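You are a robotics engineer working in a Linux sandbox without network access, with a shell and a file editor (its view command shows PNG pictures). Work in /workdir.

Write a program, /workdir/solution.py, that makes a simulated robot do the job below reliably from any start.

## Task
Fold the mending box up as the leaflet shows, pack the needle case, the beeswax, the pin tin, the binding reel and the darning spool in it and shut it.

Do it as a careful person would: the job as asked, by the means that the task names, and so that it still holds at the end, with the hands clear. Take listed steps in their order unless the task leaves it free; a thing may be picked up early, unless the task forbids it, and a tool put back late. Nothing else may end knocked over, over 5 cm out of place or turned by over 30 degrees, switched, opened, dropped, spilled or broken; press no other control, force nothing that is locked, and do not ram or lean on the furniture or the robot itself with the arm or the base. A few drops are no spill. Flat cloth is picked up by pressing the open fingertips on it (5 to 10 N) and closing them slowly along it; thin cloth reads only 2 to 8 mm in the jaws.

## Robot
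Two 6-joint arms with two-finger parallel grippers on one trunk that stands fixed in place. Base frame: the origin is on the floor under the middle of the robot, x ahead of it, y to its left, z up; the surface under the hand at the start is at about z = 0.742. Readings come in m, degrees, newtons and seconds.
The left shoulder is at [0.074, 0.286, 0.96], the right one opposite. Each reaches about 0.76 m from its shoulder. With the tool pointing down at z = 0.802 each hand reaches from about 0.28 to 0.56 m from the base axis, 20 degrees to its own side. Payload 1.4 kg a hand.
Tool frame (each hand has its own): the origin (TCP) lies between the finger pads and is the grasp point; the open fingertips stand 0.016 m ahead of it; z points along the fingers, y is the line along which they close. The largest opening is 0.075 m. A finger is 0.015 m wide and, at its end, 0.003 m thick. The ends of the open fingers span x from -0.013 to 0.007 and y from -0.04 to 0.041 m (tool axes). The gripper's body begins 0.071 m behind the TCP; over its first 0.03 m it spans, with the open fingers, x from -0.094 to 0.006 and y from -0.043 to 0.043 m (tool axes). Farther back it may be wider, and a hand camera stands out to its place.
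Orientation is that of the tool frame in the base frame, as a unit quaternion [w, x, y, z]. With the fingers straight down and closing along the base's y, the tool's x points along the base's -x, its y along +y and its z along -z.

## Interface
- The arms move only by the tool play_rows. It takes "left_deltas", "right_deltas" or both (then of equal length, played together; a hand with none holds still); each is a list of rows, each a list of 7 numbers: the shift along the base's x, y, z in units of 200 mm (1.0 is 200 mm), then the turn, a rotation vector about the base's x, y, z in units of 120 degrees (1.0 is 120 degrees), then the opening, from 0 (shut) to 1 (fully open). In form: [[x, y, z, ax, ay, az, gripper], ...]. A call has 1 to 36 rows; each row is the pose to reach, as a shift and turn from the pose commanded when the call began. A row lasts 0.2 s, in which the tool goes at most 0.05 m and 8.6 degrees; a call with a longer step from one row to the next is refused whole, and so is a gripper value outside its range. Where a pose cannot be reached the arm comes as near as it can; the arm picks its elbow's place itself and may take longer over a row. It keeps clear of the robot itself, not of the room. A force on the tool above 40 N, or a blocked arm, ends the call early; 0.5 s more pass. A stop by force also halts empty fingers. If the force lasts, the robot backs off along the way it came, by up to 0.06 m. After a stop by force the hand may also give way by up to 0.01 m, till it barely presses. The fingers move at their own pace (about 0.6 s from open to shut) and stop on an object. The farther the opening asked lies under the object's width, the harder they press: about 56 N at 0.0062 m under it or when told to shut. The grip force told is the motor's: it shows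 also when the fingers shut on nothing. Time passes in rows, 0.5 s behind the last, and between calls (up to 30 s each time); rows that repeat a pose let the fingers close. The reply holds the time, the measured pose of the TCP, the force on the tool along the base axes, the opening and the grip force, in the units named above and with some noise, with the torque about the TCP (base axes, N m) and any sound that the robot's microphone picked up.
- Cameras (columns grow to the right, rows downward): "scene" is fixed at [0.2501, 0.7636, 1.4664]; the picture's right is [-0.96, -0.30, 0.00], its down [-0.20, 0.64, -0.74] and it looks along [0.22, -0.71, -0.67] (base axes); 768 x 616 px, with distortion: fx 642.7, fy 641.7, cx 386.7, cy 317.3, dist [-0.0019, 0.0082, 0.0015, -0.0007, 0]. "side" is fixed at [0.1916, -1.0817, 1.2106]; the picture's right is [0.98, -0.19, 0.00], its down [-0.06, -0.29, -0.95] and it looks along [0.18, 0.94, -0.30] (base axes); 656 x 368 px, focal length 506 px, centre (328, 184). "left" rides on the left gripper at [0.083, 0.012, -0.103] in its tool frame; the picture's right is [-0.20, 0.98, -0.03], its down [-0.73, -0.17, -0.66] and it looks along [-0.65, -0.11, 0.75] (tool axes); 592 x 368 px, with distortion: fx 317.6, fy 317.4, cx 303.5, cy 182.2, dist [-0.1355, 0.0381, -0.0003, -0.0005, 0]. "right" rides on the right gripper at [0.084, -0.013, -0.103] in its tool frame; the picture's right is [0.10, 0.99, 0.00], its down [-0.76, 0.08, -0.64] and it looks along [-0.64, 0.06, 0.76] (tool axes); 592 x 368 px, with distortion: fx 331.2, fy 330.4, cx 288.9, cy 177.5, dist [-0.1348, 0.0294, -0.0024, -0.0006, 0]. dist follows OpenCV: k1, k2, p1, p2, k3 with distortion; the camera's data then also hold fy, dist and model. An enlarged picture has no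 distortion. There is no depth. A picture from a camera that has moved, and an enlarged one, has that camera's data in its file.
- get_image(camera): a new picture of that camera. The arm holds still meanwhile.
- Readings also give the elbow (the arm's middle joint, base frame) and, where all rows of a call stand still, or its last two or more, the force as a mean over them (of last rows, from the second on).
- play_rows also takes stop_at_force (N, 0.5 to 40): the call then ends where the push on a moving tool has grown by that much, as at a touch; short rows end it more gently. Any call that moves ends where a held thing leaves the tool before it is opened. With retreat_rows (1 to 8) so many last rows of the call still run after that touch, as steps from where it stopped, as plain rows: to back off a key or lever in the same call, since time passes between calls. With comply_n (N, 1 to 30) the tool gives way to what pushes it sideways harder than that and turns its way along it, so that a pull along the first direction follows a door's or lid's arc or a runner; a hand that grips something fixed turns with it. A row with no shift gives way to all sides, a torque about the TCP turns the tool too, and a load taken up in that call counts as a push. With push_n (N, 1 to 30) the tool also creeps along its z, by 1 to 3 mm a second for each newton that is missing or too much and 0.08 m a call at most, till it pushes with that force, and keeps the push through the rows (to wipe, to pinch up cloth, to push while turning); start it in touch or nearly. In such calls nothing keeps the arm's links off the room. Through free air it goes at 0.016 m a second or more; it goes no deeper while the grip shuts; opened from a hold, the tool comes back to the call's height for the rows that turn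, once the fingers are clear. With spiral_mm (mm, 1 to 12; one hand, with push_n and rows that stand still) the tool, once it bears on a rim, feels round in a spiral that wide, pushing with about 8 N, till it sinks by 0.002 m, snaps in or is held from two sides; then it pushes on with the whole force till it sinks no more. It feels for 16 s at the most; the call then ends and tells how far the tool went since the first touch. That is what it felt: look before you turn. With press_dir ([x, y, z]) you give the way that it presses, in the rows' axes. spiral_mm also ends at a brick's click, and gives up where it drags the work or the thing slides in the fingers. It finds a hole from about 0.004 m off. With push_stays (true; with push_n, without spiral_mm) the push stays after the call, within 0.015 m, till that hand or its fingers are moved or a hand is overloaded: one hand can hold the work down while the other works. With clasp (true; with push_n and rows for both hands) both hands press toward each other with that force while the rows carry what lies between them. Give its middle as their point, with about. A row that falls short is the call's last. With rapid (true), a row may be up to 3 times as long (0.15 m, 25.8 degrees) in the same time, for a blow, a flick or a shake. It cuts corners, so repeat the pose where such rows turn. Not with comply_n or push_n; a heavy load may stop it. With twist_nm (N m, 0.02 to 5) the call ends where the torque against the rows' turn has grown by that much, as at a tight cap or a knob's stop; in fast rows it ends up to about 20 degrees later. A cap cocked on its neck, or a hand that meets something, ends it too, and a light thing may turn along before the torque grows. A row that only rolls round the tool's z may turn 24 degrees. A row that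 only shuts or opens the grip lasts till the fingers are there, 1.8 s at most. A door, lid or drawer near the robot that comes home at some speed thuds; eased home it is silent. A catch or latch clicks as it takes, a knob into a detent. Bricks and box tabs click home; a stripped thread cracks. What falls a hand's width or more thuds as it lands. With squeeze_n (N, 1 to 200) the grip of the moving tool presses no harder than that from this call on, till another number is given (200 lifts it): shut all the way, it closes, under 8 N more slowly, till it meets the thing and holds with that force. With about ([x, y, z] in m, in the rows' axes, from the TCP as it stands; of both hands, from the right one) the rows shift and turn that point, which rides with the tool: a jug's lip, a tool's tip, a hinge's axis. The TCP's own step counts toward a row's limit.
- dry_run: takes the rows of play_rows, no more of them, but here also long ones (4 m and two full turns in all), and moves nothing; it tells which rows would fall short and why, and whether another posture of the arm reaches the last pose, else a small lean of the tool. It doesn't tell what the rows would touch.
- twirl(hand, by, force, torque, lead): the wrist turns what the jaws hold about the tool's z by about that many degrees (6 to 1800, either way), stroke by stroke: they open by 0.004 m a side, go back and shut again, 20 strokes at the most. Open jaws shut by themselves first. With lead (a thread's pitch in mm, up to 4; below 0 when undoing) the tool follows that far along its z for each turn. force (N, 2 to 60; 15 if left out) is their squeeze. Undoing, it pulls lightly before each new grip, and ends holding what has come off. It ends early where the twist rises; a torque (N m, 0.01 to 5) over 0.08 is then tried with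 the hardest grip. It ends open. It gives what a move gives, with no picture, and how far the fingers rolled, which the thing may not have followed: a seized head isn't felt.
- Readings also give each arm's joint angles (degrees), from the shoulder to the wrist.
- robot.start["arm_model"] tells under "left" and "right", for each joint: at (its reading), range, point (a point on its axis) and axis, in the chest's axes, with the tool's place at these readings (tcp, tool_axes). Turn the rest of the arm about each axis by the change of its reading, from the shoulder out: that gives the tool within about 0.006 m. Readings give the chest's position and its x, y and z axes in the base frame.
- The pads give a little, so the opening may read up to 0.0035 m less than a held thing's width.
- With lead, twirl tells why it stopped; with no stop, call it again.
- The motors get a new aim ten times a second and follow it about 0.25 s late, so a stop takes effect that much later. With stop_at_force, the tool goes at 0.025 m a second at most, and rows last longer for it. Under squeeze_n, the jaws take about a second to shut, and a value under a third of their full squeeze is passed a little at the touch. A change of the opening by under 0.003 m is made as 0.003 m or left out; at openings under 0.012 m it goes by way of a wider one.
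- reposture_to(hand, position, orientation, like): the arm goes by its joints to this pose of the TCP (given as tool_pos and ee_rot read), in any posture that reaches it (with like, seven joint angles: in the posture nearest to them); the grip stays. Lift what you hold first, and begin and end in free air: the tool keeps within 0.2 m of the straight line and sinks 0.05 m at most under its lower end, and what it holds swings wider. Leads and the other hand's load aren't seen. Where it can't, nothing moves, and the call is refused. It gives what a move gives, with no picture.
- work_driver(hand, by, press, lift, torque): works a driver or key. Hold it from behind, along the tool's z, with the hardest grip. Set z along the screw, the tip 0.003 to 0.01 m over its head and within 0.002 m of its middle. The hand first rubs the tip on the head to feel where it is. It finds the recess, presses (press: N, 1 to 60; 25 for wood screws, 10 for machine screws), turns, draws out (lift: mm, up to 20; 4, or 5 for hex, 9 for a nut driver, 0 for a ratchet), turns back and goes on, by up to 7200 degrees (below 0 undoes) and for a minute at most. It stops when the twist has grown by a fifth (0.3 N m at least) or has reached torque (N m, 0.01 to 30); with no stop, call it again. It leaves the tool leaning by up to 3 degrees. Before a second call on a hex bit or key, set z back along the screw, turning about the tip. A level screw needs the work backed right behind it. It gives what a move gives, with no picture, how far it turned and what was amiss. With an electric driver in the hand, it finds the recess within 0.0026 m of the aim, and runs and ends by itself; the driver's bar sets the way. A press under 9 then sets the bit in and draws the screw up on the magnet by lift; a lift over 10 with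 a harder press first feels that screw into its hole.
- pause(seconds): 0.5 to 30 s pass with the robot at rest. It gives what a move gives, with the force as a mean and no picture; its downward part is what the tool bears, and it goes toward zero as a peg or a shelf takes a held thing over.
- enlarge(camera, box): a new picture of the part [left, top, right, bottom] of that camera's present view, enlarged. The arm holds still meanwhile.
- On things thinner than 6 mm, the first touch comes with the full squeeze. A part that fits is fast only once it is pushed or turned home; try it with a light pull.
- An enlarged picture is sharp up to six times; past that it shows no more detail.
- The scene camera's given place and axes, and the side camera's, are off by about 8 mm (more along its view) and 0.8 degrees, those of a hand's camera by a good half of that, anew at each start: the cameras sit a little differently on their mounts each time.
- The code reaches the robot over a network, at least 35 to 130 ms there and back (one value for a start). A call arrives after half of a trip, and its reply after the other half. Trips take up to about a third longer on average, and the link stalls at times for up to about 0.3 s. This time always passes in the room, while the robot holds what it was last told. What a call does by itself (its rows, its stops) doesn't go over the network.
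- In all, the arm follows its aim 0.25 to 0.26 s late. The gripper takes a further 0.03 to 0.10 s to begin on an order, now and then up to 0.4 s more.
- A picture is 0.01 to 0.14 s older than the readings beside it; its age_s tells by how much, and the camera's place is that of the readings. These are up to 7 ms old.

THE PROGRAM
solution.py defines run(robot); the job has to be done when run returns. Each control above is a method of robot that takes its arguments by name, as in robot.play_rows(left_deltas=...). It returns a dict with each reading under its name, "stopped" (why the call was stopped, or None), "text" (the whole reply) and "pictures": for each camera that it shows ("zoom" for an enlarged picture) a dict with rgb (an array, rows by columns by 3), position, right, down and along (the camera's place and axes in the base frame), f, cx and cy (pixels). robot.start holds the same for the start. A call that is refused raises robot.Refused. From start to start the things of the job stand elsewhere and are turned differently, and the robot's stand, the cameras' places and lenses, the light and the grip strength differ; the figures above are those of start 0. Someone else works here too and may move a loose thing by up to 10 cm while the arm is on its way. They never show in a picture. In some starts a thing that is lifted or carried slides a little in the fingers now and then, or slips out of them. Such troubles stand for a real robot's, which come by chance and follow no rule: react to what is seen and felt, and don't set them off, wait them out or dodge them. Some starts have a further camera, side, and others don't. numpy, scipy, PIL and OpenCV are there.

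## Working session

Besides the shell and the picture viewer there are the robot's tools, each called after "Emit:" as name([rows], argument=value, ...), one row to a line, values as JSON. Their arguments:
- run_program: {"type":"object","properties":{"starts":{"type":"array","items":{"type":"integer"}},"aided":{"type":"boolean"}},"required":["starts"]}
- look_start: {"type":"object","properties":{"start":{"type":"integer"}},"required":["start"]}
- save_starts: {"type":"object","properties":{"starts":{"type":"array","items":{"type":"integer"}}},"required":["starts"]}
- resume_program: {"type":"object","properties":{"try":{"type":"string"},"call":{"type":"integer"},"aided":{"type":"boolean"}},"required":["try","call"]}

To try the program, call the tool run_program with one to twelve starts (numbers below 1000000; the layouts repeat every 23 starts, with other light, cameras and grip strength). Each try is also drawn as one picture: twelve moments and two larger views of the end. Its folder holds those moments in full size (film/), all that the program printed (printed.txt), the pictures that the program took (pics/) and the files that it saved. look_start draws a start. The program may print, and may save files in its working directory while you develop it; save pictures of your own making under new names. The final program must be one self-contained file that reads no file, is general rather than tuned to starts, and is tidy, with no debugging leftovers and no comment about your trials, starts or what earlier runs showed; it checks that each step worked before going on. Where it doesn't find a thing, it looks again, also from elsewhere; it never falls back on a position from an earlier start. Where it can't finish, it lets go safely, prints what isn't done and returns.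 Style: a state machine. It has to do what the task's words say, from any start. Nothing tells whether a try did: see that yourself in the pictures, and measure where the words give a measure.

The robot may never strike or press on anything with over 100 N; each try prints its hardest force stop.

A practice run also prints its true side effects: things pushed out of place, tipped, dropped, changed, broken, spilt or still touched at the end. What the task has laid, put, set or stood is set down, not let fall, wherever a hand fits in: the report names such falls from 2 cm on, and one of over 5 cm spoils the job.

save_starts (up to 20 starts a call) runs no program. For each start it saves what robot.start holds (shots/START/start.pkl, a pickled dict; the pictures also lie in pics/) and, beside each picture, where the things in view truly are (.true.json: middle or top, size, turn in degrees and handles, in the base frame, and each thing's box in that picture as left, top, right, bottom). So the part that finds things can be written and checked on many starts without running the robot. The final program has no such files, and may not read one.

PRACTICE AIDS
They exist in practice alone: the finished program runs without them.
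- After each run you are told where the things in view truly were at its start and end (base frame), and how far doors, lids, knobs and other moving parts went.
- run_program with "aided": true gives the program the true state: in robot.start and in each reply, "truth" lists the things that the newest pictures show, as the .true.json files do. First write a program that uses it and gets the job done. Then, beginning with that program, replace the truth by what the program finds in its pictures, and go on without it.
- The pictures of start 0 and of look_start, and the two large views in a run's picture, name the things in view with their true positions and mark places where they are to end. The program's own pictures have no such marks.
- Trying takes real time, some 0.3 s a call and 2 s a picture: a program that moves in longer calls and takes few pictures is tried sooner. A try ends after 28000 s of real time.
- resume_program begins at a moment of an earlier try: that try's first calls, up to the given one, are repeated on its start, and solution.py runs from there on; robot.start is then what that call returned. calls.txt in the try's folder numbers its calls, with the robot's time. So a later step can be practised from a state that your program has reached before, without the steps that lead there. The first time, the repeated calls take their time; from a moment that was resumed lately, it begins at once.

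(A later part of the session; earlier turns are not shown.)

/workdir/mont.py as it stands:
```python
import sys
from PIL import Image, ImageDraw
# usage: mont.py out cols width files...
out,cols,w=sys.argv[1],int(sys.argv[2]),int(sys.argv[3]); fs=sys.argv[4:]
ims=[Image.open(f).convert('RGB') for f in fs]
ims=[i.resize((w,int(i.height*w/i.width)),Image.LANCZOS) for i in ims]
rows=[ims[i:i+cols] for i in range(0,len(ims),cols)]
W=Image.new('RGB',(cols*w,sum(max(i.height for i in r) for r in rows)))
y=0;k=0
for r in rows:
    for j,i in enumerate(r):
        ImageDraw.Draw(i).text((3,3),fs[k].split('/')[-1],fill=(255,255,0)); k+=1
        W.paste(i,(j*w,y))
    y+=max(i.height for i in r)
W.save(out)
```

Emit:
run_program(starts=[338,339,340,341,342,343,344,345,346,347])

```text
start 338: the program ran to its end; ended at 1717 s after 1009 calls; force stops 0; side effects: none; picture: runs/090_start338/film.png
truly, at the start (base frame, m): mending box middle [0.405, 0.317, 0.732], turned 12.0 degrees; needle case middle [0.405, -0.019, 0.749], turned -128.0 degrees; mending box inside top [0.404, 0.318, 0.734], turned 12.0 degrees; beeswax middle [0.389, 0.054, 0.75], turned 118.0 degrees; pin tin middle [0.328, -0.003, 0.75], turned -63.0 degrees; binding reel middle [0.269, -0.001, 0.75], turned -15.0 degrees; darning spool middle [0.316, 0.072, 0.756], turned -108.0 degrees; mending box left side middle [0.294, 0.293, 0.732], turned to 0.0 degrees (shut 90.0, open 0.0); mending box left front ear middle [0.316, 0.195, 0.732], turned to -0.0 degrees (shut 90.0, open 0.0); mending box front wall middle [0.426, 0.22, 0.732], turned to -0.0 degrees (shut 90.0, open 0.0); mending box wall top middle [0.431, 0.196, 0.732], turned to -0.0 degrees (shut 90.0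, open 0.0); mending box inner wall middle [0.436, 0.172, 0.732], turned to 0.0 degrees (shut 90.0, open 0.0); mending box left back ear middle [0.274, 0.388, 0.732], turned to 0.0 degrees (shut 90.0, open 0.0); mending box back wall middle [0.384, 0.413, 0.732], turned to -0.0 degrees (shut 90.0, open 0.0); mending box right side middle [0.515, 0.34, 0.732], turned to 0.0 degrees (shut 90.0, open 0.0); mending box right front ear middle [0.536, 0.242, 0.732], turned to -0.0 degrees (shut 90.0, open 0.0)
truly, at the end (base frame, m): mending box middle [0.375, 0.275, 0.732], turned -146.0 degrees; needle case middle [0.376, 0.274, 0.743], turned 35.0 degrees; mending box inside top [0.376, 0.274, 0.734], turned -146.0 degrees; beeswax middle [0.399, 0.321, 0.744], turned -26.0 degrees; pin tin middle [0.322, 0.273, 0.744], turned 1.0 degrees; binding reel middle [0.355, 0.225, 0.744], turned 125.0 degrees; darning spool middle [0.433, 0.276, 0.75], turned -44.0 degrees; mending box right lid wing middle [0.306, 0.222, 0.756], turned to 88.3 degrees (shut 90.0, open 0.0); mending box right side middle [0.299, 0.224, 0.754], turned to 89.5 degrees (shut 90.0, open 0.0); mending box right front ear middle [0.281, 0.3, 0.754], turned to 89.5 degrees (shut 90.0, open 0.0); mending box wall top middle [0.334, 0.336, 0.776], turned to 83.7 degrees (shut 90.0, open 0.0); mending box lid middle [0.379, 0.269, 0.773], turned to 94.7 degrees (shut 90.0, open 0.0); mending box inner wall middle [0.336, 0.333, 0.755], turned to 95.3 degrees (shut 90.0, open 0.0); mending box right back ear middle [0.361, 0.177, 0.754], turned to 89.6 degrees (shut 90.0, open 0.0); mending box lid flap middle [0.339, 0.329, 0.753], turned to 84.8 degrees (shut 90.0, open 0.0); mending box front wall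 middle [0.332, 0.339, 0.754], turned to 89.3 degrees (shut 90.0, open 0.0)
truly, parts that move: mending box left side turns from 90 (shut) to 0 (open) degrees: 0 at the start, -1 to 142.9 on the way, 89.5 at the end; mending box left front ear turns from 90 (shut) to 0 (open) degrees: -0 at the start, -14.3 to 149.8 on the way, 89.5 at the end; mending box front wall turns from 90 (shut) to 0 (open) degrees: -0 at the start, -0 to 90.9 on the way, 89.3 at the end; mending box wall top turns from 90 (shut) to 0 (open) degrees: -0 at the start, -0 to 98.6 on the way, 83.7 at the end; mending box inner wall turns from 90 (shut) to 0 (open) degrees: 0 at the start, 0 to 109.5 on the way, 95.3 at the end; mending box left back ear turns from 90 (shut) to 0 (open) degrees: 0 at the start, -11.9 to 151.4 on the way, 89.6 at the end; mending box back wall turns from 90 (shut) to 0 (open) degrees: -0 at the start, -1.2 to 90.6 on the way, 87.2 at the end; mending box right side turns from 90 (shut) to 0 (open) degrees: 0 at the start, 0 to 145.6 on the way, 89.5 at the end
The box is folded, packed and shut.

start 339: the program ran to its end; ended at 1707 s after 957 calls; force stops 0; side effects: none; picture: runs/090_start339/film.png
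truly, at the start (base frame, m): mending box middle [0.341, 0.143, 0.747], turned -96.0 degrees; needle case middle [0.351, -0.123, 0.764], turned -152.0 degrees; mending box inside top [0.342, 0.143, 0.748], turned -96.0 degrees; beeswax middle [0.426, -0.11, 0.764], turned 164.0 degrees; pin tin middle [0.451, -0.177, 0.765], turned 144.0 degrees; binding reel middle [0.448, -0.232, 0.765], turned -92.0 degrees; darning spool middle [0.366, -0.196, 0.768], turned -109.0 degrees; notions board middle [0.42, -0.166, 0.75], turned -163.0 degrees; mending box right front ear middle [0.229, 0.041, 0.747], turned to -0.0 degrees (shut 90.0, open 0.0); mending box front wall middle [0.243, 0.153, 0.747], turned to -0.0 degrees (shut 90.0, open 0.0); mending box wall top middle [0.218, 0.156, 0.747], turned to -0.0 degrees (shut 90.0, open 0.0); mending box inner wall middle [0.194, 0.159, 0.747], turned to 0.0 degrees (shut 90.0, open 0.0); mending box right side middle [0.329, 0.03, 0.747], turned to 0.0 degrees (shut 90.0, open 0.0); mending box left front ear middle [0.253, 0.266, 0.747], turned to -0.0 degrees (shut 90.0, open 0.0); mending box right back ear middle [0.426, 0.02, 0.747], turned to 0.0 degrees (shut 90.0, open 0.0); mending box back wall middle [0.438, 0.132, 0.747], turned to -0.0 degrees (shut 90.0, open 0.0)
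truly, at the end (base frame, m): mending box middle [0.393, 0.209, 0.747], turned -142.0 degrees; needle case middle [0.451, 0.209, 0.758], turned -111.0 degrees; mending box inside top [0.394, 0.208, 0.748], turned -142.0 degrees; beeswax middle [0.341, 0.203, 0.758], turned -141.0 degrees; pin tin middle [0.378, 0.155, 0.759], turned -14.0 degrees; binding reel middle [0.395, 0.208, 0.759], turned 22.0 degrees; darning spool middle [0.41, 0.254, 0.763], turned 5.0 degrees; mending box wall top middle [0.347, 0.267, 0.79], turned to 84.4 degrees (shut 90.0, open 0.0); mending box front wall middle [0.345, 0.269, 0.768], turned to 89.3 degrees (shut 90.0, open 0.0); mending box inner wall middle [0.349, 0.264, 0.769], turned to 94.7 degrees (shut 90.0, open 0.0); mending box right front ear middle [0.297, 0.227, 0.768], turned to 89.5 degrees (shut 90.0, open 0.0); mending box lid flap middle [0.352, 0.26, 0.769], turned to 85.0 degrees (shut 90.0, open 0.0); mending box left front ear middle [0.398, 0.307, 0.768], turned to 89.5 degrees (shut 90.0, open 0.0); mending box lid middle [0.397, 0.204, 0.788], turned to 94.4 degrees (shut 90.0, open 0.0); mending box right side middle [0.321, 0.152, 0.768], turned to 89.4 degrees (shut 90.0, open 0.0); mending box right lid wing middle [0.327, 0.151, 0.771], turned to 88.1 degrees (shut 90.0, open 0.0)
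truly, parts that move: mending box right front ear turns from 90 (shut) to 0 (open) degrees: -0 at the start, -10.4 to 147.7 on the way, 89.5 at the end; mending box front wall turns from 90 (shut) to 0 (open) degrees: -0 at the start, -0 to 91.2 on the way, 89.3 at the end; mending box wall top turns from 90 (shut) to 0 (open) degrees: -0 at the start, -0 to 98.3 on the way, 84.4 at the end; mending box inner wall turns from 90 (shut) to 0 (open) degrees: 0 at the start, 0 to 108.6 on the way, 94.7 at the end; mending box right side turns from 90 (shut) to 0 (open) degrees: 0 at the start, 0 to 142.3 on the way, 89.4 at the end; mending box left front ear turns from 90 (shut) to 0 (open) degrees: -0 at the start, -8.5 to 156.4 on the way, 89.5 at the end; mending box right back ear turns from 90 (shut) to 0 (open) degrees: 0 at the start, -13.4 to 150.4 on the way, 89.4 at the end; mending box back wall turns from 90 (shut) to 0 (open) degrees: -0 at the start, -1.2 to 90.6 on the way, 87.2 at the end
The box is folded, packed and shut.

start 340: the program ran to its end; ended at 1590 s after 870 calls; force stops 0; side effects: none; picture: runs/090_start340/film.png
truly, at the start (base frame, m): mending box middle [0.409, 0.192, 0.742], turned -49.0 degrees; needle case middle [0.517, -0.211, 0.759], turned -22.0 degrees; mending box inside top [0.41, 0.193, 0.743], turned -49.0 degrees; beeswax middle [0.515, -0.129, 0.759], turned 44.0 degrees; pin tin middle [0.575, -0.125, 0.76], turned -82.0 degrees; binding reel middle [0.665, -0.204, 0.76], turned 62.0 degrees; darning spool middle [0.608, -0.204, 0.763], turned -128.0 degrees; mending box inner wall middle [0.298, 0.095, 0.742], turned to 0.0 degrees (shut 90.0, open 0.0); mending box wall top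 middle [0.316, 0.111, 0.742], turned to -0.0 degrees (shut 90.0, open 0.0); mending box front wall middle [0.335, 0.127, 0.742], turned to -0.0 degrees (shut 90.0, open 0.0); mending box left front ear middle [0.259, 0.211, 0.742], turned to -0.0 degrees (shut 90.0, open 0.0); mending box right front ear middle [0.408, 0.041, 0.742], turned to -0.0 degrees (shut 90.0, open 0.0); notions board middle [0.573, -0.183, 0.745], turned -88.0 degrees; mending box left side middle [0.335, 0.277, 0.742], turned to 0.0 degrees (shut 90.0, open 0.0); mending box right side middle [0.483, 0.106, 0.742], turned to 0.0 degrees (shut 90.0, open 0.0); mending box back wall middle [0.483, 0.256, 0.742], turned to -0.0 degrees (shut 90.0, open 0.0)
truly, at the end (base frame, m): mending box middle [0.39, 0.093, 0.742], turned -138.0 degrees; needle case middle [0.408, 0.144, 0.753], turned -17.0 degrees; mending box inside top [0.392, 0.092, 0.743], turned -138.0 degrees; beeswax middle [0.375, 0.036, 0.753], turned 41.0 degrees; pin tin middle [0.446, 0.102, 0.754], turned -41.0 degrees; binding reel middle [0.394, 0.092, 0.754], turned 89.0 degrees; darning spool middle [0.336, 0.079, 0.757], turned -40.0 degrees; mending box wall top middle [0.341, 0.148, 0.785], turned to 86.1 degrees (shut 90.0, open 0.0)
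truly, parts that move: mending box inner wall turns from 90 (shut) to 0 (open) degrees: 0 at the start, 0 to 109.6 on the way, 93 at the end; mending box wall top turns from 90 (shut) to 0 (open) degrees: -0 at the start, -0 to 98.6 on the way, 86.1 at the end; mending box front wall turns from 90 (shut) to 0 (open) degrees: -0 at the start, -0.1 to 91.2 on the way, 89.3 at the end; mending box left front ear turns from 90 (shut) to 0 (open) degrees: -0 at the start, -6 to 154.2 on the way, 89.5 at the end; mending box right front ear turns from 90 (shut) to 0 (open) degrees: -0 at the start, -14.7 to 155.5 on the way, 89.5 at the end; mending box left side turns from 90 (shut) to 0 (open) degrees: 0 at the start, 0 to 143.8 on the way, 89.4 at the end; mending box right side turns from 90 (shut) to 0 (open) degrees: 0 at the start, -0.4 to 143.1 on the way, 89.4 at the end; mending box back wall turns from 90 (shut) to 0 (open) degrees: -0 at the start, -1 to 90.6 on the way, 87.1 at the end
The box is folded, packed and shut.

start 341: the program ran to its end; ended at 1546 s after 883 calls; force stops 0; side effects: none; picture: runs/090_start341/film.png
truly, at the start (base frame, m): mending box middle [0.388, 0.129, 0.747], turned -101.0 degrees; needle case middle [0.606, -0.18, 0.763], turned -46.0 degrees; mending box inside top [0.39, 0.128, 0.748], turned -101.0 degrees; beeswax middle [0.555, -0.248, 0.763], turned -33.0 degrees; pin tin middle [0.486, -0.229, 0.764], turned 47.0 degrees; binding reel middle [0.425, -0.123, 0.764], turned -127.0 degrees; darning spool middle [0.509, -0.139, 0.768], turned 8.0 degrees; mending box front wall middle [0.292, 0.147, 0.747], turned to -0.0 degrees (shut 90.0, open 0.0); mending box right front ear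 middle [0.268, 0.037, 0.747], turned to -0.0 degrees (shut 90.0, open 0.0); mending box right side middle [0.367, 0.018, 0.747], turned to 0.0 degrees (shut 90.0, open 0.0); mending box wall top middle [0.267, 0.152, 0.747], turned to -0.0 degrees (shut 90.0, open 0.0); mending box inner wall middle [0.243, 0.157, 0.747], turned to 0.0 degrees (shut 90.0, open 0.0); mending box back wall middle [0.485, 0.11, 0.747], turned to -0.0 degrees (shut 90.0, open 0.0); mending box right back ear middle [0.463, -0.001, 0.747], turned to 0.0 degrees (shut 90.0, open 0.0); mending box left front ear middle [0.312, 0.259, 0.747], turned to -0.0 degrees (shut 90.0, open 0.0); mending box left side middle [0.41, 0.24, 0.747], turned to 0.0 degrees (shut 90.0, open 0.0)
truly, at the end (base frame, m): mending box middle [0.329, 0.207, 0.747], turned -159.0 degrees; needle case middle [0.296, 0.157, 0.757], turned 30.0 degrees; mending box inside top [0.33, 0.205, 0.748], turned -159.0 degrees; beeswax middle [0.276, 0.218, 0.758], turned 50.0 degrees; pin tin middle [0.384, 0.193, 0.758], turned -35.0 degrees; binding reel middle [0.362, 0.249, 0.759], turned -161.0 degrees; darning spool middle [0.328, 0.199, 0.762], turned 124.0 degrees; mending box wall top middle [0.303, 0.276, 0.79], turned to 81.0 degrees (shut 90.0, open 0.0); mending box right front ear middle [0.242, 0.252, 0.769], turned to 89.5 degrees (shut 90.0, open 0.0); mending box front wall middle [0.302, 0.279, 0.768], turned to 89.4 degrees (shut 90.0, open 0.0); mending box inner wall middle [0.304, 0.272, 0.77], turned to 98.0 degrees (shut 90.0, open 0.0); mending box lid flap middle [0.306, 0.268, 0.77], turned to 87.0 degrees (shut 90.0, open 0.0); mending box left front ear middle [0.363, 0.299, 0.769], turned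 to 89.5 degrees (shut 90.0, open 0.0); mending box right side middle [0.243, 0.174, 0.768], turned to 89.2 degrees (shut 90.0, open 0.0); mending box right lid wing middle [0.249, 0.172, 0.772], turned to 88.9 degrees (shut 90.0, open 0.0); mending box lid middle [0.331, 0.201, 0.788], turned to 92.8 degrees (shut 90.0, open 0.0)
truly, parts that move: mending box front wall turns from 90 (shut) to 0 (open) degrees: -0 at the start, -0 to 91.4 on the way, 89.4 at the end; mending box right front ear turns from 90 (shut) to 0 (open) degrees: -0 at the start, -8 to 149.7 on the way, 89.5 at the end; mending box right side turns from 90 (shut) to 0 (open) degrees: 0 at the start, 0 to 141.5 on the way, 89.2 at the end; mending box wall top turns from 90 (shut) to 0 (open) degrees: -0 at the start, -0 to 98.4 on the way, 81 at the end; mending box inner wall turns from 90 (shut) to 0 (open) degrees: 0 at the start, 0 to 108.8 on the way, 98 at the end; mending box back wall turns from 90 (shut) to 0 (open) degrees: -0 at the start, -1 to 90.6 on the way, 88.2 at the end; mending box right back ear turns from 90 (shut) to 0 (open) degrees: 0 at the start, -11.6 to 153.5 on the way, 90.3 at the end; mending box left front ear turns from 90 (shut) to 0 (open) degrees: -0 at the start, -17.8 to 155.6 on the way, 89.5 at the end
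The box is folded, packed and shut.

start 342: the program ran to its end; ended at 1591 s after 884 calls; force stops 0; side effects: none; picture: runs/090_start342/film.png
truly, at the start (base frame, m): mending box middle [0.35, 0.143, 0.74], turned -74.0 degrees; needle case middle [0.394, -0.136, 0.756], turned 169.0 degrees; mending box inside top [0.351, 0.143, 0.741], turned -74.0 degrees; beeswax middle [0.368, -0.085, 0.757], turned 19.0 degrees; pin tin middle [0.448, -0.064, 0.758], turned 161.0 degrees; binding reel middle [0.544, -0.154, 0.758], turned 10.0 degrees; darning spool middle [0.461, -0.145, 0.762], turned 82.0 degrees; notions board middle [0.444, -0.119, 0.743], turned -99.0 degrees; mending box front wall middle [0.255, 0.116, 0.74], turned to -0.0 degrees (shut 90.0, open 0.0); mending box wall top middle [0.231, 0.109, 0.74], turned to -0.0 degrees (shut 90.0, open 0.0); mending box inner wall middle [0.208, 0.103, 0.74], turned to -0.0 degrees (shut 90.0, open 0.0); mending box right front ear middle [0.284, 0.007, 0.74], turned to -0.0 degrees (shut 90.0, open 0.0); mending box right side middle [0.381, 0.034, 0.74], turned to 0.0 degrees (shut 90.0, open 0.0); mending box left front ear middle [0.223, 0.224, 0.74], turned to -0.0 degrees (shut 90.0, open 0.0); mending box left side middle [0.319, 0.252, 0.74], turned to 0.0 degrees (shut 90.0, open 0.0); mending box right back ear middle [0.474, 0.061, 0.74], turned to 0.0 degrees (shut 90.0, open 0.0)
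truly, at the end (base frame, m): mending box middle [0.372, 0.288, 0.74], turned -140.0 degrees; needle case middle [0.356, 0.227, 0.75], turned 71.0 degrees; mending box inside top [0.373, 0.287, 0.741], turned -140.0 degrees; beeswax middle [0.428, 0.291, 0.751], turned 71.0 degrees; pin tin middle [0.39, 0.333, 0.752], turned -162.0 degrees; binding reel middle [0.317, 0.276, 0.752], turned -39.0 degrees; darning spool middle [0.375, 0.288, 0.756], turned -27.0 degrees; mending box wall top middle [0.325, 0.345, 0.783], turned to 90.7 degrees (shut 90.0, open 0.0); mending box right front ear middle [0.275, 0.304, 0.762], turned to 89.5 degrees (shut 90.0, open 0.0); mending box front wall middle [0.323, 0.347, 0.762], turned to 89.3 degrees (shut 90.0, open 0.0); mending box inner wall middle [0.328, 0.342, 0.762], turned to 88.3 degrees (shut 90.0, open 0.0); mending box lid flap middle [0.33, 0.338, 0.76], turned to 84.5 degrees (shut 90.0, open 0.0); mending box left front ear middle [0.375, 0.386, 0.762], turned to 89.5 degrees (shut 90.0, open 0.0); mending box right side middle [0.301, 0.23, 0.762], turned to 89.6 degrees (shut 90.0, open 0.0); mending box right lid wing middle [0.308, 0.229, 0.764], turned to 88.2 degrees (shut 90.0, open 0.0); mending box lid middle [0.376, 0.283, 0.78], turned to 95.0 degrees (shut 90.0, open 0.0)
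truly, parts that move: mending box front wall turns from 90 (shut) to 0 (open) degrees: -0 at the start, -0 to 90.8 on the way, 89.3 at the end; mending box wall top turns from 90 (shut) to 0 (open) degrees: -0 at the start, -0 to 98.6 on the way, 90.7 at the end; mending box inner wall turns from 90 (shut) to 0 (open) degrees: -0 at the start, -0 to 110.5 on the way, 88.3 at the end; mending box right front ear turns from 90 (shut) to 0 (open) degrees: -0 at the start, -15.6 to 148.5 on the way, 89.5 at the end; mending box right side turns from 90 (shut) to 0 (open) degrees: 0 at the start, 0 to 144.6 on the way, 89.6 at the end; mending box left front ear turns from 90 (shut) to 0 (open) degrees: -0 at the start, -20.7 to 159.1 on the way, 89.5 at the end; mending box left side turns from 90 (shut) to 0 (open) degrees: 0 at the start, 0 to 145.1 on the way, 89.6 at the end; mending box right back ear turns from 90 (shut) to 0 (open) degrees: 0 at the start, -19.7 to 154.2 on the way, 89.4 at the end
The box is folded, packed and shut.

start 343: the program ran to its end; ended at 1726 s after 916 calls; force stops 0; side effects: none; picture: runs/090_start343/film.png
truly, at the start (base frame, m): mending box middle [0.307, 0.325, 0.74], turned -86.0 degrees; needle case middle [0.523, -0.055, 0.757], turned 166.0 degrees; mending box inside top [0.309, 0.326, 0.741], turned -86.0 degrees; beeswax middle [0.425, -0.105, 0.757], turned 150.0 degrees; pin tin middle [0.404, -0.001, 0.758], turned 119.0 degrees; binding reel middle [0.428, 0.043, 0.756], turned -106.0 degrees; darning spool middle [0.508, -0.005, 0.762], turned -179.0 degrees; mending box right side middle [0.314, 0.213, 0.74], turned to 0.0 degrees (shut 90.0, open 0.0); mending box back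 wall middle [0.405, 0.332, 0.74], turned to -0.0 degrees (shut 90.0, open 0.0); mending box front wall middle [0.209, 0.319, 0.74], turned to -0.0 degrees (shut 90.0, open 0.0); mending box right back ear middle [0.412, 0.219, 0.74], turned to 0.0 degrees (shut 90.0, open 0.0); mending box right front ear middle [0.214, 0.206, 0.74], turned to -0.0 degrees (shut 90.0, open 0.0); mending box wall top middle [0.184, 0.317, 0.74], turned to -0.0 degrees (shut 90.0, open 0.0); mending box inner wall middle [0.16, 0.316, 0.74], turned to 0.0 degrees (shut 90.0, open 0.0); mending box left side middle [0.3, 0.438, 0.74], turned to 0.0 degrees (shut 90.0, open 0.0); mending box left back ear middle [0.397, 0.444, 0.74], turned to 0.0 degrees (shut 90.0, open 0.0)
truly, at the end (base frame, m): mending box middle [0.392, 0.282, 0.74], turned -146.0 degrees; needle case middle [0.368, 0.228, 0.751], turned -147.0 degrees; mending box inside top [0.393, 0.28, 0.741], turned -146.0 degrees; beeswax middle [0.446, 0.277, 0.751], turned -146.0 degrees; pin tin middle [0.34, 0.275, 0.753], turned 134.0 degrees; binding reel middle [0.418, 0.329, 0.751], turned 95.0 degrees; darning spool middle [0.397, 0.281, 0.756], turned -48.0 degrees; mending box wall top middle [0.352, 0.343, 0.783], turned to 80.7 degrees (shut 90.0, open 0.0); mending box right front ear middle [0.298, 0.307, 0.762], turned to 89.5 degrees (shut 90.0, open 0.0); mending box front wall middle [0.35, 0.346, 0.761], turned to 89.4 degrees (shut 90.0, open 0.0); mending box inner wall middle [0.354, 0.34, 0.763], turned to 98.2 degrees (shut 90.0, open 0.0); mending box lid flap middle [0.356, 0.336, 0.762], turned to 85.2 degrees (shut 90.0, open 0.0); mending box left front ear middle [0.405, 0.379, 0.762],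 turned to 89.5 degrees (shut 90.0, open 0.0); mending box lid middle [0.396, 0.276, 0.781], turned to 94.3 degrees (shut 90.0, open 0.0); mending box right side middle [0.316, 0.231, 0.761], turned to 89.4 degrees (shut 90.0, open 0.0); mending box right lid wing middle [0.322, 0.229, 0.765], turned to 88.4 degrees (shut 90.0, open 0.0)
truly, parts that move: mending box right side turns from 90 (shut) to 0 (open) degrees: 0 at the start, -0.2 to 145 on the way, 89.4 at the end; mending box back wall turns from 90 (shut) to 0 (open) degrees: -0 at the start, -1.1 to 90.6 on the way, 87.2 at the end; mending box front wall turns from 90 (shut) to 0 (open) degrees: -0 at the start, -0 to 90.7 on the way, 89.4 at the end; mending box right back ear turns from 90 (shut) to 0 (open) degrees: 0 at the start, -17.3 to 149.4 on the way, 89.5 at the end; mending box right front ear turns from 90 (shut) to 0 (open) degrees: -0 at the start, -8.6 to 150.5 on the way, 89.5 at the end; mending box wall top turns from 90 (shut) to 0 (open) degrees: -0 at the start, -0 to 98.5 on the way, 80.7 at the end; mending box inner wall turns from 90 (shut) to 0 (open) degrees: 0 at the start, 0 to 109.8 on the way, 98.2 at the end; mending box left side turns from 90 (shut) to 0 (open) degrees: 0 at the start, -2.1 to 145.7 on the way, 89.4 at the end
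The box is folded, packed and shut.

start 344: the program ran to its end; ended at 1672 s after 1021 calls; force stops 1, the hardest at 40 N; side effects: none; picture: runs/090_start344/film.png
truly, at the start (base frame, m): mending box middle [0.345, 0.325, 0.742], turned -40.0 degrees; needle case middle [0.536, 0.024, 0.76], turned -130.0 degrees; mending box inside top [0.346, 0.326, 0.744], turned -40.0 degrees; beeswax middle [0.569, -0.059, 0.761], turned -64.0 degrees; pin tin middle [0.484, -0.066, 0.76], turned 91.0 degrees; binding reel middle [0.414, -0.052, 0.76], turned -169.0 degrees; darning spool middle [0.463, 0.018, 0.766], turned 148.0 degrees; mending box front wall middle [0.282, 0.25, 0.742], turned to -0.0 degrees (shut 90.0, open 0.0); mending box wall top middle [0.266, 0.231, 0.742], turned to -0.0 degrees (shut 90.0, open 0.0); mending box inner wall middle [0.25, 0.212, 0.742], turned to 0.0 degrees (shut 90.0, open 0.0); mending box right front ear middle [0.367, 0.175, 0.742], turned to -0.0 degrees (shut 90.0, open 0.0); mending box left front ear middle [0.194, 0.321, 0.742], turned to -0.0 degrees (shut 90.0, open 0.0); mending box right side middle [0.431, 0.252, 0.742], turned to 0.0 degrees (shut 90.0, open 0.0); mending box left side middle [0.259, 0.398, 0.742], turned to 0.0 degrees (shut 90.0, open 0.0); mending box back wall middle [0.409, 0.4, 0.742], turned to -0.0 degrees (shut 90.0, open 0.0); mending box right back ear middle [0.494, 0.327, 0.742], turned to 0.0 degrees (shut 90.0, open 0.0)
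truly, at the end (base frame, m): mending box middle [0.376, 0.274, 0.742], turned -151.0 degrees; needle case middle [0.402, 0.317, 0.754], turned -32.0 degrees; mending box inside top [0.376, 0.272, 0.744], turned -151.0 degrees; beeswax middle [0.37, 0.27, 0.755], turned 29.0 degrees; pin tin middle [0.341, 0.22, 0.754], turned -150.0 degrees; binding reel middle [0.429, 0.272, 0.753], turned -138.0 degrees; darning spool middle [0.326, 0.278, 0.759], turned -77.0 degrees; mending box wall top middle [0.339, 0.338, 0.785], turned to 90.8 degrees (shut 90.0, open 0.0); mending box right front ear middle [0.283, 0.306, 0.764], turned to 89.5 degrees (shut 90.0, open 0.0); mending box front wall middle [0.338, 0.341, 0.764], turned to 89.3 degrees (shut 90.0, open 0.0); mending box inner wall middle [0.341, 0.334, 0.764], turned to 88.2 degrees (shut 90.0, open 0.0); mending box lid flap middle [0.343, 0.331, 0.764], turned to 85.3 degrees (shut 90.0, open 0.0); mending box left front ear middle [0.396, 0.369, 0.764], turned to 89.5 degrees (shut 90.0, open 0.0); mending box lid middle [0.379, 0.268, 0.783], turned to 94.2 degrees (shut 90.0, open 0.0); mending box right side middle [0.296, 0.229, 0.764], turned to 89.4 degrees (shut 90.0, open 0.0); mending box right lid wing middle [0.302, 0.227, 0.767], turned to 88.4 degrees (shut 90.0, open 0.0)
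truly, parts that move: mending box front wall turns from 90 (shut) to 0 (open) degrees: -0 at the start, -0.1 to 90.7 on the way, 89.3 at the end; mending box wall top turns from 90 (shut) to 0 (open) degrees: -0 at the start, -0 to 98 on the way, 90.8 at the end; mending box inner wall turns from 90 (shut) to 0 (open) degrees: 0 at the start, 0 to 109.5 on the way, 88.2 at the end; mending box right front ear turns from 90 (shut) to 0 (open) degrees: -0 at the start, -7.8 to 150.5 on the way, 89.5 at the end; mending box left front ear turns from 90 (shut) to 0 (open) degrees: -0 at the start, -22.9 to 157.7 on the way, 89.5 at the end; mending box right side turns from 90 (shut) to 0 (open) degrees: 0 at the start, 0 to 144.7 on the way, 89.4 at the end; mending box left side turns from 90 (shut) to 0 (open) degrees: 0 at the start, -0.7 to 145.9 on the way, 89.4 at the end; mending box back wall turns from 90 (shut) to 0 (open) degrees: -0 at the start, -1.1 to 90.6 on the way, 87.2 at the end
The box is folded, packed and shut.

start 345: the program ran to its end; ended at 1550 s after 865 calls; force stops 0; side effects: none; picture: runs/090_start345/film.png
truly, at the start (base frame, m): mending box middle [0.393, 0.149, 0.744], turned -24.0 degrees; needle case middle [0.455, -0.146, 0.759], turned -168.0 degrees; mending box inside top [0.394, 0.15, 0.745], turned -24.0 degrees; beeswax middle [0.452, -0.228, 0.761], turned 29.0 degrees; pin tin middle [0.549, -0.106, 0.761], turned 166.0 degrees; binding reel middle [0.601, -0.211, 0.762], turned 114.0 degrees; darning spool middle [0.553, -0.208, 0.765], turned -119.0 degrees; mending box left front ear middle [0.25, 0.102, 0.744], turned to -0.0 degrees (shut 90.0, open 0.0); mending box wall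 top middle [0.344, 0.036, 0.744], turned to -0.0 degrees (shut 90.0, open 0.0); mending box inner wall middle [0.334, 0.013, 0.744], turned to 0.0 degrees (shut 90.0, open 0.0); mending box front wall middle [0.354, 0.059, 0.744], turned to -0.0 degrees (shut 90.0, open 0.0); mending box left side middle [0.29, 0.194, 0.744], turned to 0.0 degrees (shut 90.0, open 0.0); notions board middle [0.524, -0.178, 0.747], turned -101.0 degrees; mending box right front ear middle [0.457, 0.012, 0.744], turned to -0.0 degrees (shut 90.0, open 0.0); mending box right side middle [0.497, 0.103, 0.744], turned to 0.0 degrees (shut 90.0, open 0.0); mending box left back ear middle [0.329, 0.283, 0.744], turned to 0.0 degrees (shut 90.0, open 0.0)
truly, at the end (base frame, m): mending box middle [0.426, 0.102, 0.744], turned 44.0 degrees; needle case middle [0.482, 0.112, 0.754], turned -106.0 degrees; mending box inside top [0.425, 0.104, 0.745], turned 44.0 degrees; beeswax middle [0.431, 0.148, 0.755], turned 44.0 degrees; pin tin middle [0.412, 0.052, 0.755], turned -136.0 degrees; binding reel middle [0.423, 0.102, 0.756], turned 142.0 degrees; darning spool middle [0.372, 0.094, 0.759], turned -58.0 degrees
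truly, parts that move: mending box left front ear turns from 90 (shut) to 0 (open) degrees: -0 at the start, -13.7 to 153 on the way, 89.5 at the end; mending box wall top turns from 90 (shut) to 0 (open) degrees: -0 at the start, -0 to 98.6 on the way, 83.4 at the end; mending box inner wall turns from 90 (shut) to 0 (open) degrees: 0 at the start, 0 to 110.1 on the way, 97 at the end; mending box front wall turns from 90 (shut) to 0 (open) degrees: -0 at the start, -0.1 to 91 on the way, 89.4 at the end; mending box left side turns from 90 (shut) to 0 (open) degrees: 0 at the start, 0 to 142.6 on the way, 88.6 at the end; mending box right front ear turns from 90 (shut) to 0 (open) degrees: -0 at the start, -8.5 to 148.1 on the way, 89.5 at the end; mending box right side turns from 90 (shut) to 0 (open) degrees: 0 at the start, 0 to 145 on the way, 88.7 at the end; mending box left back ear turns from 90 (shut) to 0 (open) degrees: 0 at the start, -11.7 to 153.3 on the way, 90.5 at the end
The box is folded, packed and shut.

start 346: the program ran to its end; ended at 1561 s after 899 calls; force stops 0; side effects: none; picture: runs/090_start346/film.png
truly, at the start (base frame, m): mending box middle [0.425, 0.214, 0.738], turned -47.0 degrees; needle case middle [0.459, -0.127, 0.755], turned -149.0 degrees; mending box inside top [0.427, 0.215, 0.739], turned -47.0 degrees; beeswax middle [0.55, -0.17, 0.756], turned -160.0 degrees; pin tin middle [0.466, -0.257, 0.757], turned -167.0 degrees; binding reel middle [0.387, -0.276, 0.755], turned -175.0 degrees; darning spool middle [0.426, -0.221, 0.759], turned -54.0 degrees; mending box inner wall middle [0.317, 0.113, 0.738], turned to 0.0 degrees (shut 90.0, open 0.0); mending box wall top middle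 [0.335, 0.13, 0.738], turned to -0.0 degrees (shut 90.0, open 0.0); mending box front wall middle [0.353, 0.147, 0.738], turned to -0.0 degrees (shut 90.0, open 0.0); mending box right front ear middle [0.429, 0.063, 0.738], turned to -0.0 degrees (shut 90.0, open 0.0); mending box left front ear middle [0.275, 0.228, 0.738], turned to -0.0 degrees (shut 90.0, open 0.0); mending box right side middle [0.502, 0.131, 0.738], turned to 0.0 degrees (shut 90.0, open 0.0); mending box left side middle [0.348, 0.297, 0.738], turned to 0.0 degrees (shut 90.0, open 0.0); notions board middle [0.459, -0.215, 0.741], turned 142.0 degrees; mending box back wall middle [0.497, 0.281, 0.738], turned to -0.0 degrees (shut 90.0, open 0.0)
truly, at the end (base frame, m): mending box middle [0.414, 0.165, 0.738], turned -139.0 degrees; needle case middle [0.404, 0.114, 0.749], turned -138.0 degrees; mending box inside top [0.415, 0.164, 0.739], turned -139.0 degrees; beeswax middle [0.365, 0.157, 0.75], turned -139.0 degrees; binding reel middle [0.417, 0.165, 0.749], turned 152.0 degrees; mending box wall top middle [0.366, 0.22, 0.782], turned to 81.4 degrees (shut 90.0, open 0.0); mending box front wall middle [0.364, 0.223, 0.76], turned to 89.4 degrees (shut 90.0, open 0.0); mending box inner wall middle [0.368, 0.218, 0.761], turned to 97.5 degrees (shut 90.0, open 0.0); mending box left front ear middle [0.414, 0.263, 0.76], turned to 89.5 degrees (shut 90.0, open 0.0); mending box right front ear middle [0.317, 0.178, 0.76], turned to 89.5 degrees (shut 90.0, open 0.0); mending box lid flap middle [0.371, 0.214, 0.761], turned to 85.5 degrees (shut 90.0, open 0.0); notions board middle [0.459, -0.215, 0.741], turned 142.0 degrees
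truly, parts that move: mending box inner wall turns from 90 (shut) to 0 (open) degrees: 0 at the start, 0 to 110.2 on the way, 97.5 at the end; mending box wall top turns from 90 (shut) to 0 (open) degrees: -0 at the start, -0 to 98 on the way, 81.4 at the end; mending box front wall turns from 90 (shut) to 0 (open) degrees: -0 at the start, -0.1 to 91.2 on the way, 89.4 at the end; mending box right front ear turns from 90 (shut) to 0 (open) degrees: -0 at the start, -11 to 146.9 on the way, 89.5 at the end; mending box left front ear turns from 90 (shut) to 0 (open) degrees: -0 at the start, -0.9 to 149.2 on the way, 89.5 at the end; mending box right side turns from 90 (shut) to 0 (open) degrees: 0 at the start, 0 to 142.3 on the way, 89.3 at the end; mending box left side turns from 90 (shut) to 0 (open) degrees: 0 at the start, 0 to 142.5 on the way, 89.3 at the end; mending box back wall turns from 90 (shut) to 0 (open) degrees: -0 at the start, -1.2 to 90.6 on the way, 87.1 at the end
The box is folded, packed and shut.

start 347: the program ran to its end; ended at 1635 s after 969 calls; force stops 0; side effects: none; picture: runs/090_start347/film.png
truly, at the start (base frame, m): mending box middle [0.414, 0.161, 0.747], turned -82.0 degrees; needle case middle [0.581, -0.021, 0.763], turned 46.0 degrees; mending box inside top [0.416, 0.161, 0.749], turned -82.0 degrees; beeswax middle [0.478, -0.058, 0.764], turned -92.0 degrees; pin tin middle [0.568, -0.206, 0.764], turned -148.0 degrees; binding reel middle [0.56, -0.127, 0.764], turned -40.0 degrees; darning spool middle [0.475, -0.13, 0.768], turned 173.0 degrees; mending box front wall middle [0.317, 0.147, 0.747], turned to -0.0 degrees (shut 90.0, open 0.0); mending box wall top middle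 [0.292, 0.144, 0.747], turned to -0.0 degrees (shut 90.0, open 0.0); mending box inner wall middle [0.268, 0.14, 0.747], turned to -0.0 degrees (shut 90.0, open 0.0); mending box right front ear middle [0.331, 0.035, 0.747], turned to -0.0 degrees (shut 90.0, open 0.0); mending box left front ear middle [0.299, 0.259, 0.747], turned to -0.0 degrees (shut 90.0, open 0.0); mending box right side middle [0.43, 0.049, 0.747], turned to 0.0 degrees (shut 90.0, open 0.0); mending box left side middle [0.398, 0.273, 0.747], turned to 0.0 degrees (shut 90.0, open 0.0); mending box back wall middle [0.511, 0.175, 0.747], turned to -0.0 degrees (shut 90.0, open 0.0); mending box right back ear middle [0.527, 0.063, 0.747], turned to 0.0 degrees (shut 90.0, open 0.0)
truly, at the end (base frame, m): mending box middle [0.431, 0.16, 0.747], turned -141.0 degrees; needle case middle [0.436, 0.154, 0.757], turned 39.0 degrees; mending box inside top [0.432, 0.159, 0.749], turned -141.0 degrees; beeswax middle [0.485, 0.161, 0.758], turned -81.0 degrees; pin tin middle [0.416, 0.106, 0.759], turned -166.0 degrees; binding reel middle [0.375, 0.154, 0.759], turned -176.0 degrees; darning spool middle [0.452, 0.211, 0.763], turned 95.0 degrees; mending box wall top middle [0.384, 0.217, 0.791], turned to 79.9 degrees (shut 90.0, open 0.0); mending box front wall middle [0.382, 0.22, 0.769], turned to 89.4 degrees (shut 90.0, open 0.0); mending box inner wall middle [0.387, 0.214, 0.77], turned to 99.0 degrees (shut 90.0, open 0.0); mending box right front ear middle [0.334, 0.176, 0.769], turned to 89.5 degrees (shut 90.0, open 0.0); mending box lid flap middle [0.39, 0.211, 0.769], turned to 85.2 degrees (shut 90.0, open 0.0); mending box left front ear middle [0.435, 0.258, 0.769],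 turned to 89.5 degrees (shut 90.0, open 0.0); mending box lid middle [0.435, 0.154, 0.788], turned to 94.4 degrees (shut 90.0, open 0.0)
truly, parts that move: mending box front wall turns from 90 (shut) to 0 (open) degrees: -0 at the start, -0.3 to 91.1 on the way, 89.4 at the end; mending box wall top turns from 90 (shut) to 0 (open) degrees: -0 at the start, -0 to 95.2 on the way, 79.9 at the end; mending box inner wall turns from 90 (shut) to 0 (open) degrees: -0 at the start, -0 to 109.8 on the way, 99 at the end; mending box right front ear turns from 90 (shut) to 0 (open) degrees: -0 at the start, -7.2 to 155.5 on the way, 89.5 at the end; mending box left front ear turns from 90 (shut) to 0 (open) degrees: -0 at the start, -19.1 to 154.9 on the way, 89.5 at the end; mending box right side turns from 90 (shut) to 0 (open) degrees: 0 at the start, 0 to 144.3 on the way, 89.4 at the end; mending box left side turns from 90 (shut) to 0 (open) degrees: 0 at the start, 0 to 144.5 on the way, 89.4 at the end; mending box back wall turns from 90 (shut) to 0 (open) degrees: -0 at the start, -1.1 to 90.6 on the way, 87.2 at the end
The box is folded, packed and shut.
```

```bash
cd /workdir; python3 mont.py /tmp/m.png 4 450 runs/090_start*/film/11_*.png
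```

```text
(no output)
```

View /tmp/m.png

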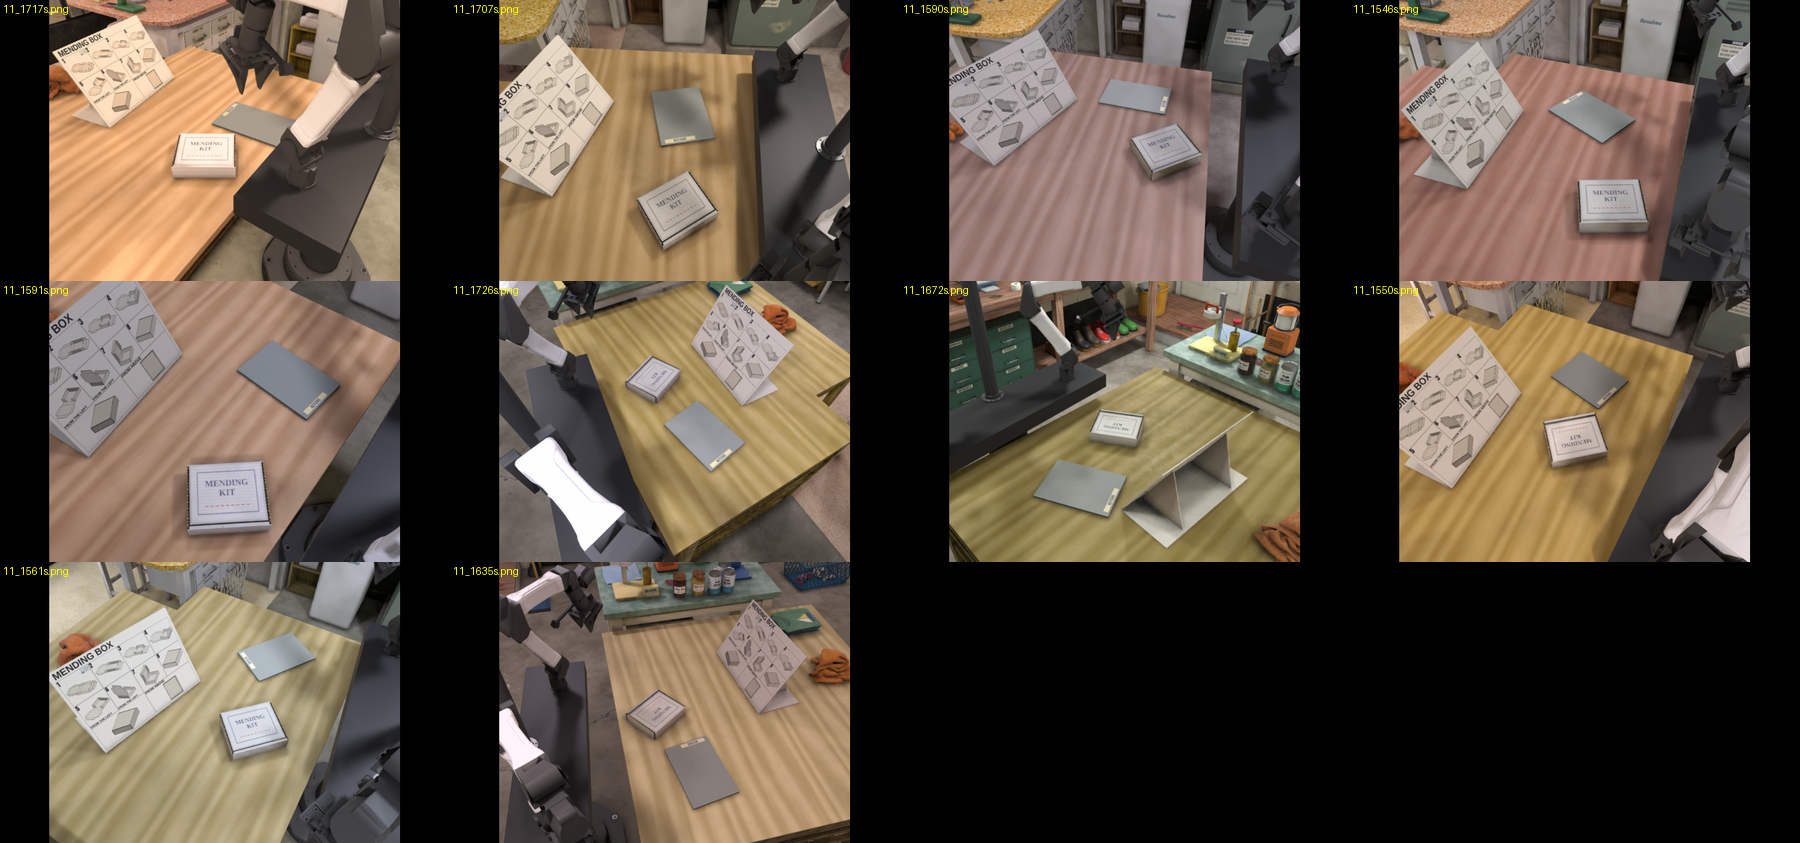

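```bash
cd /workdir && cmp solution.py solution_090.py
```

```text
(no output)
```

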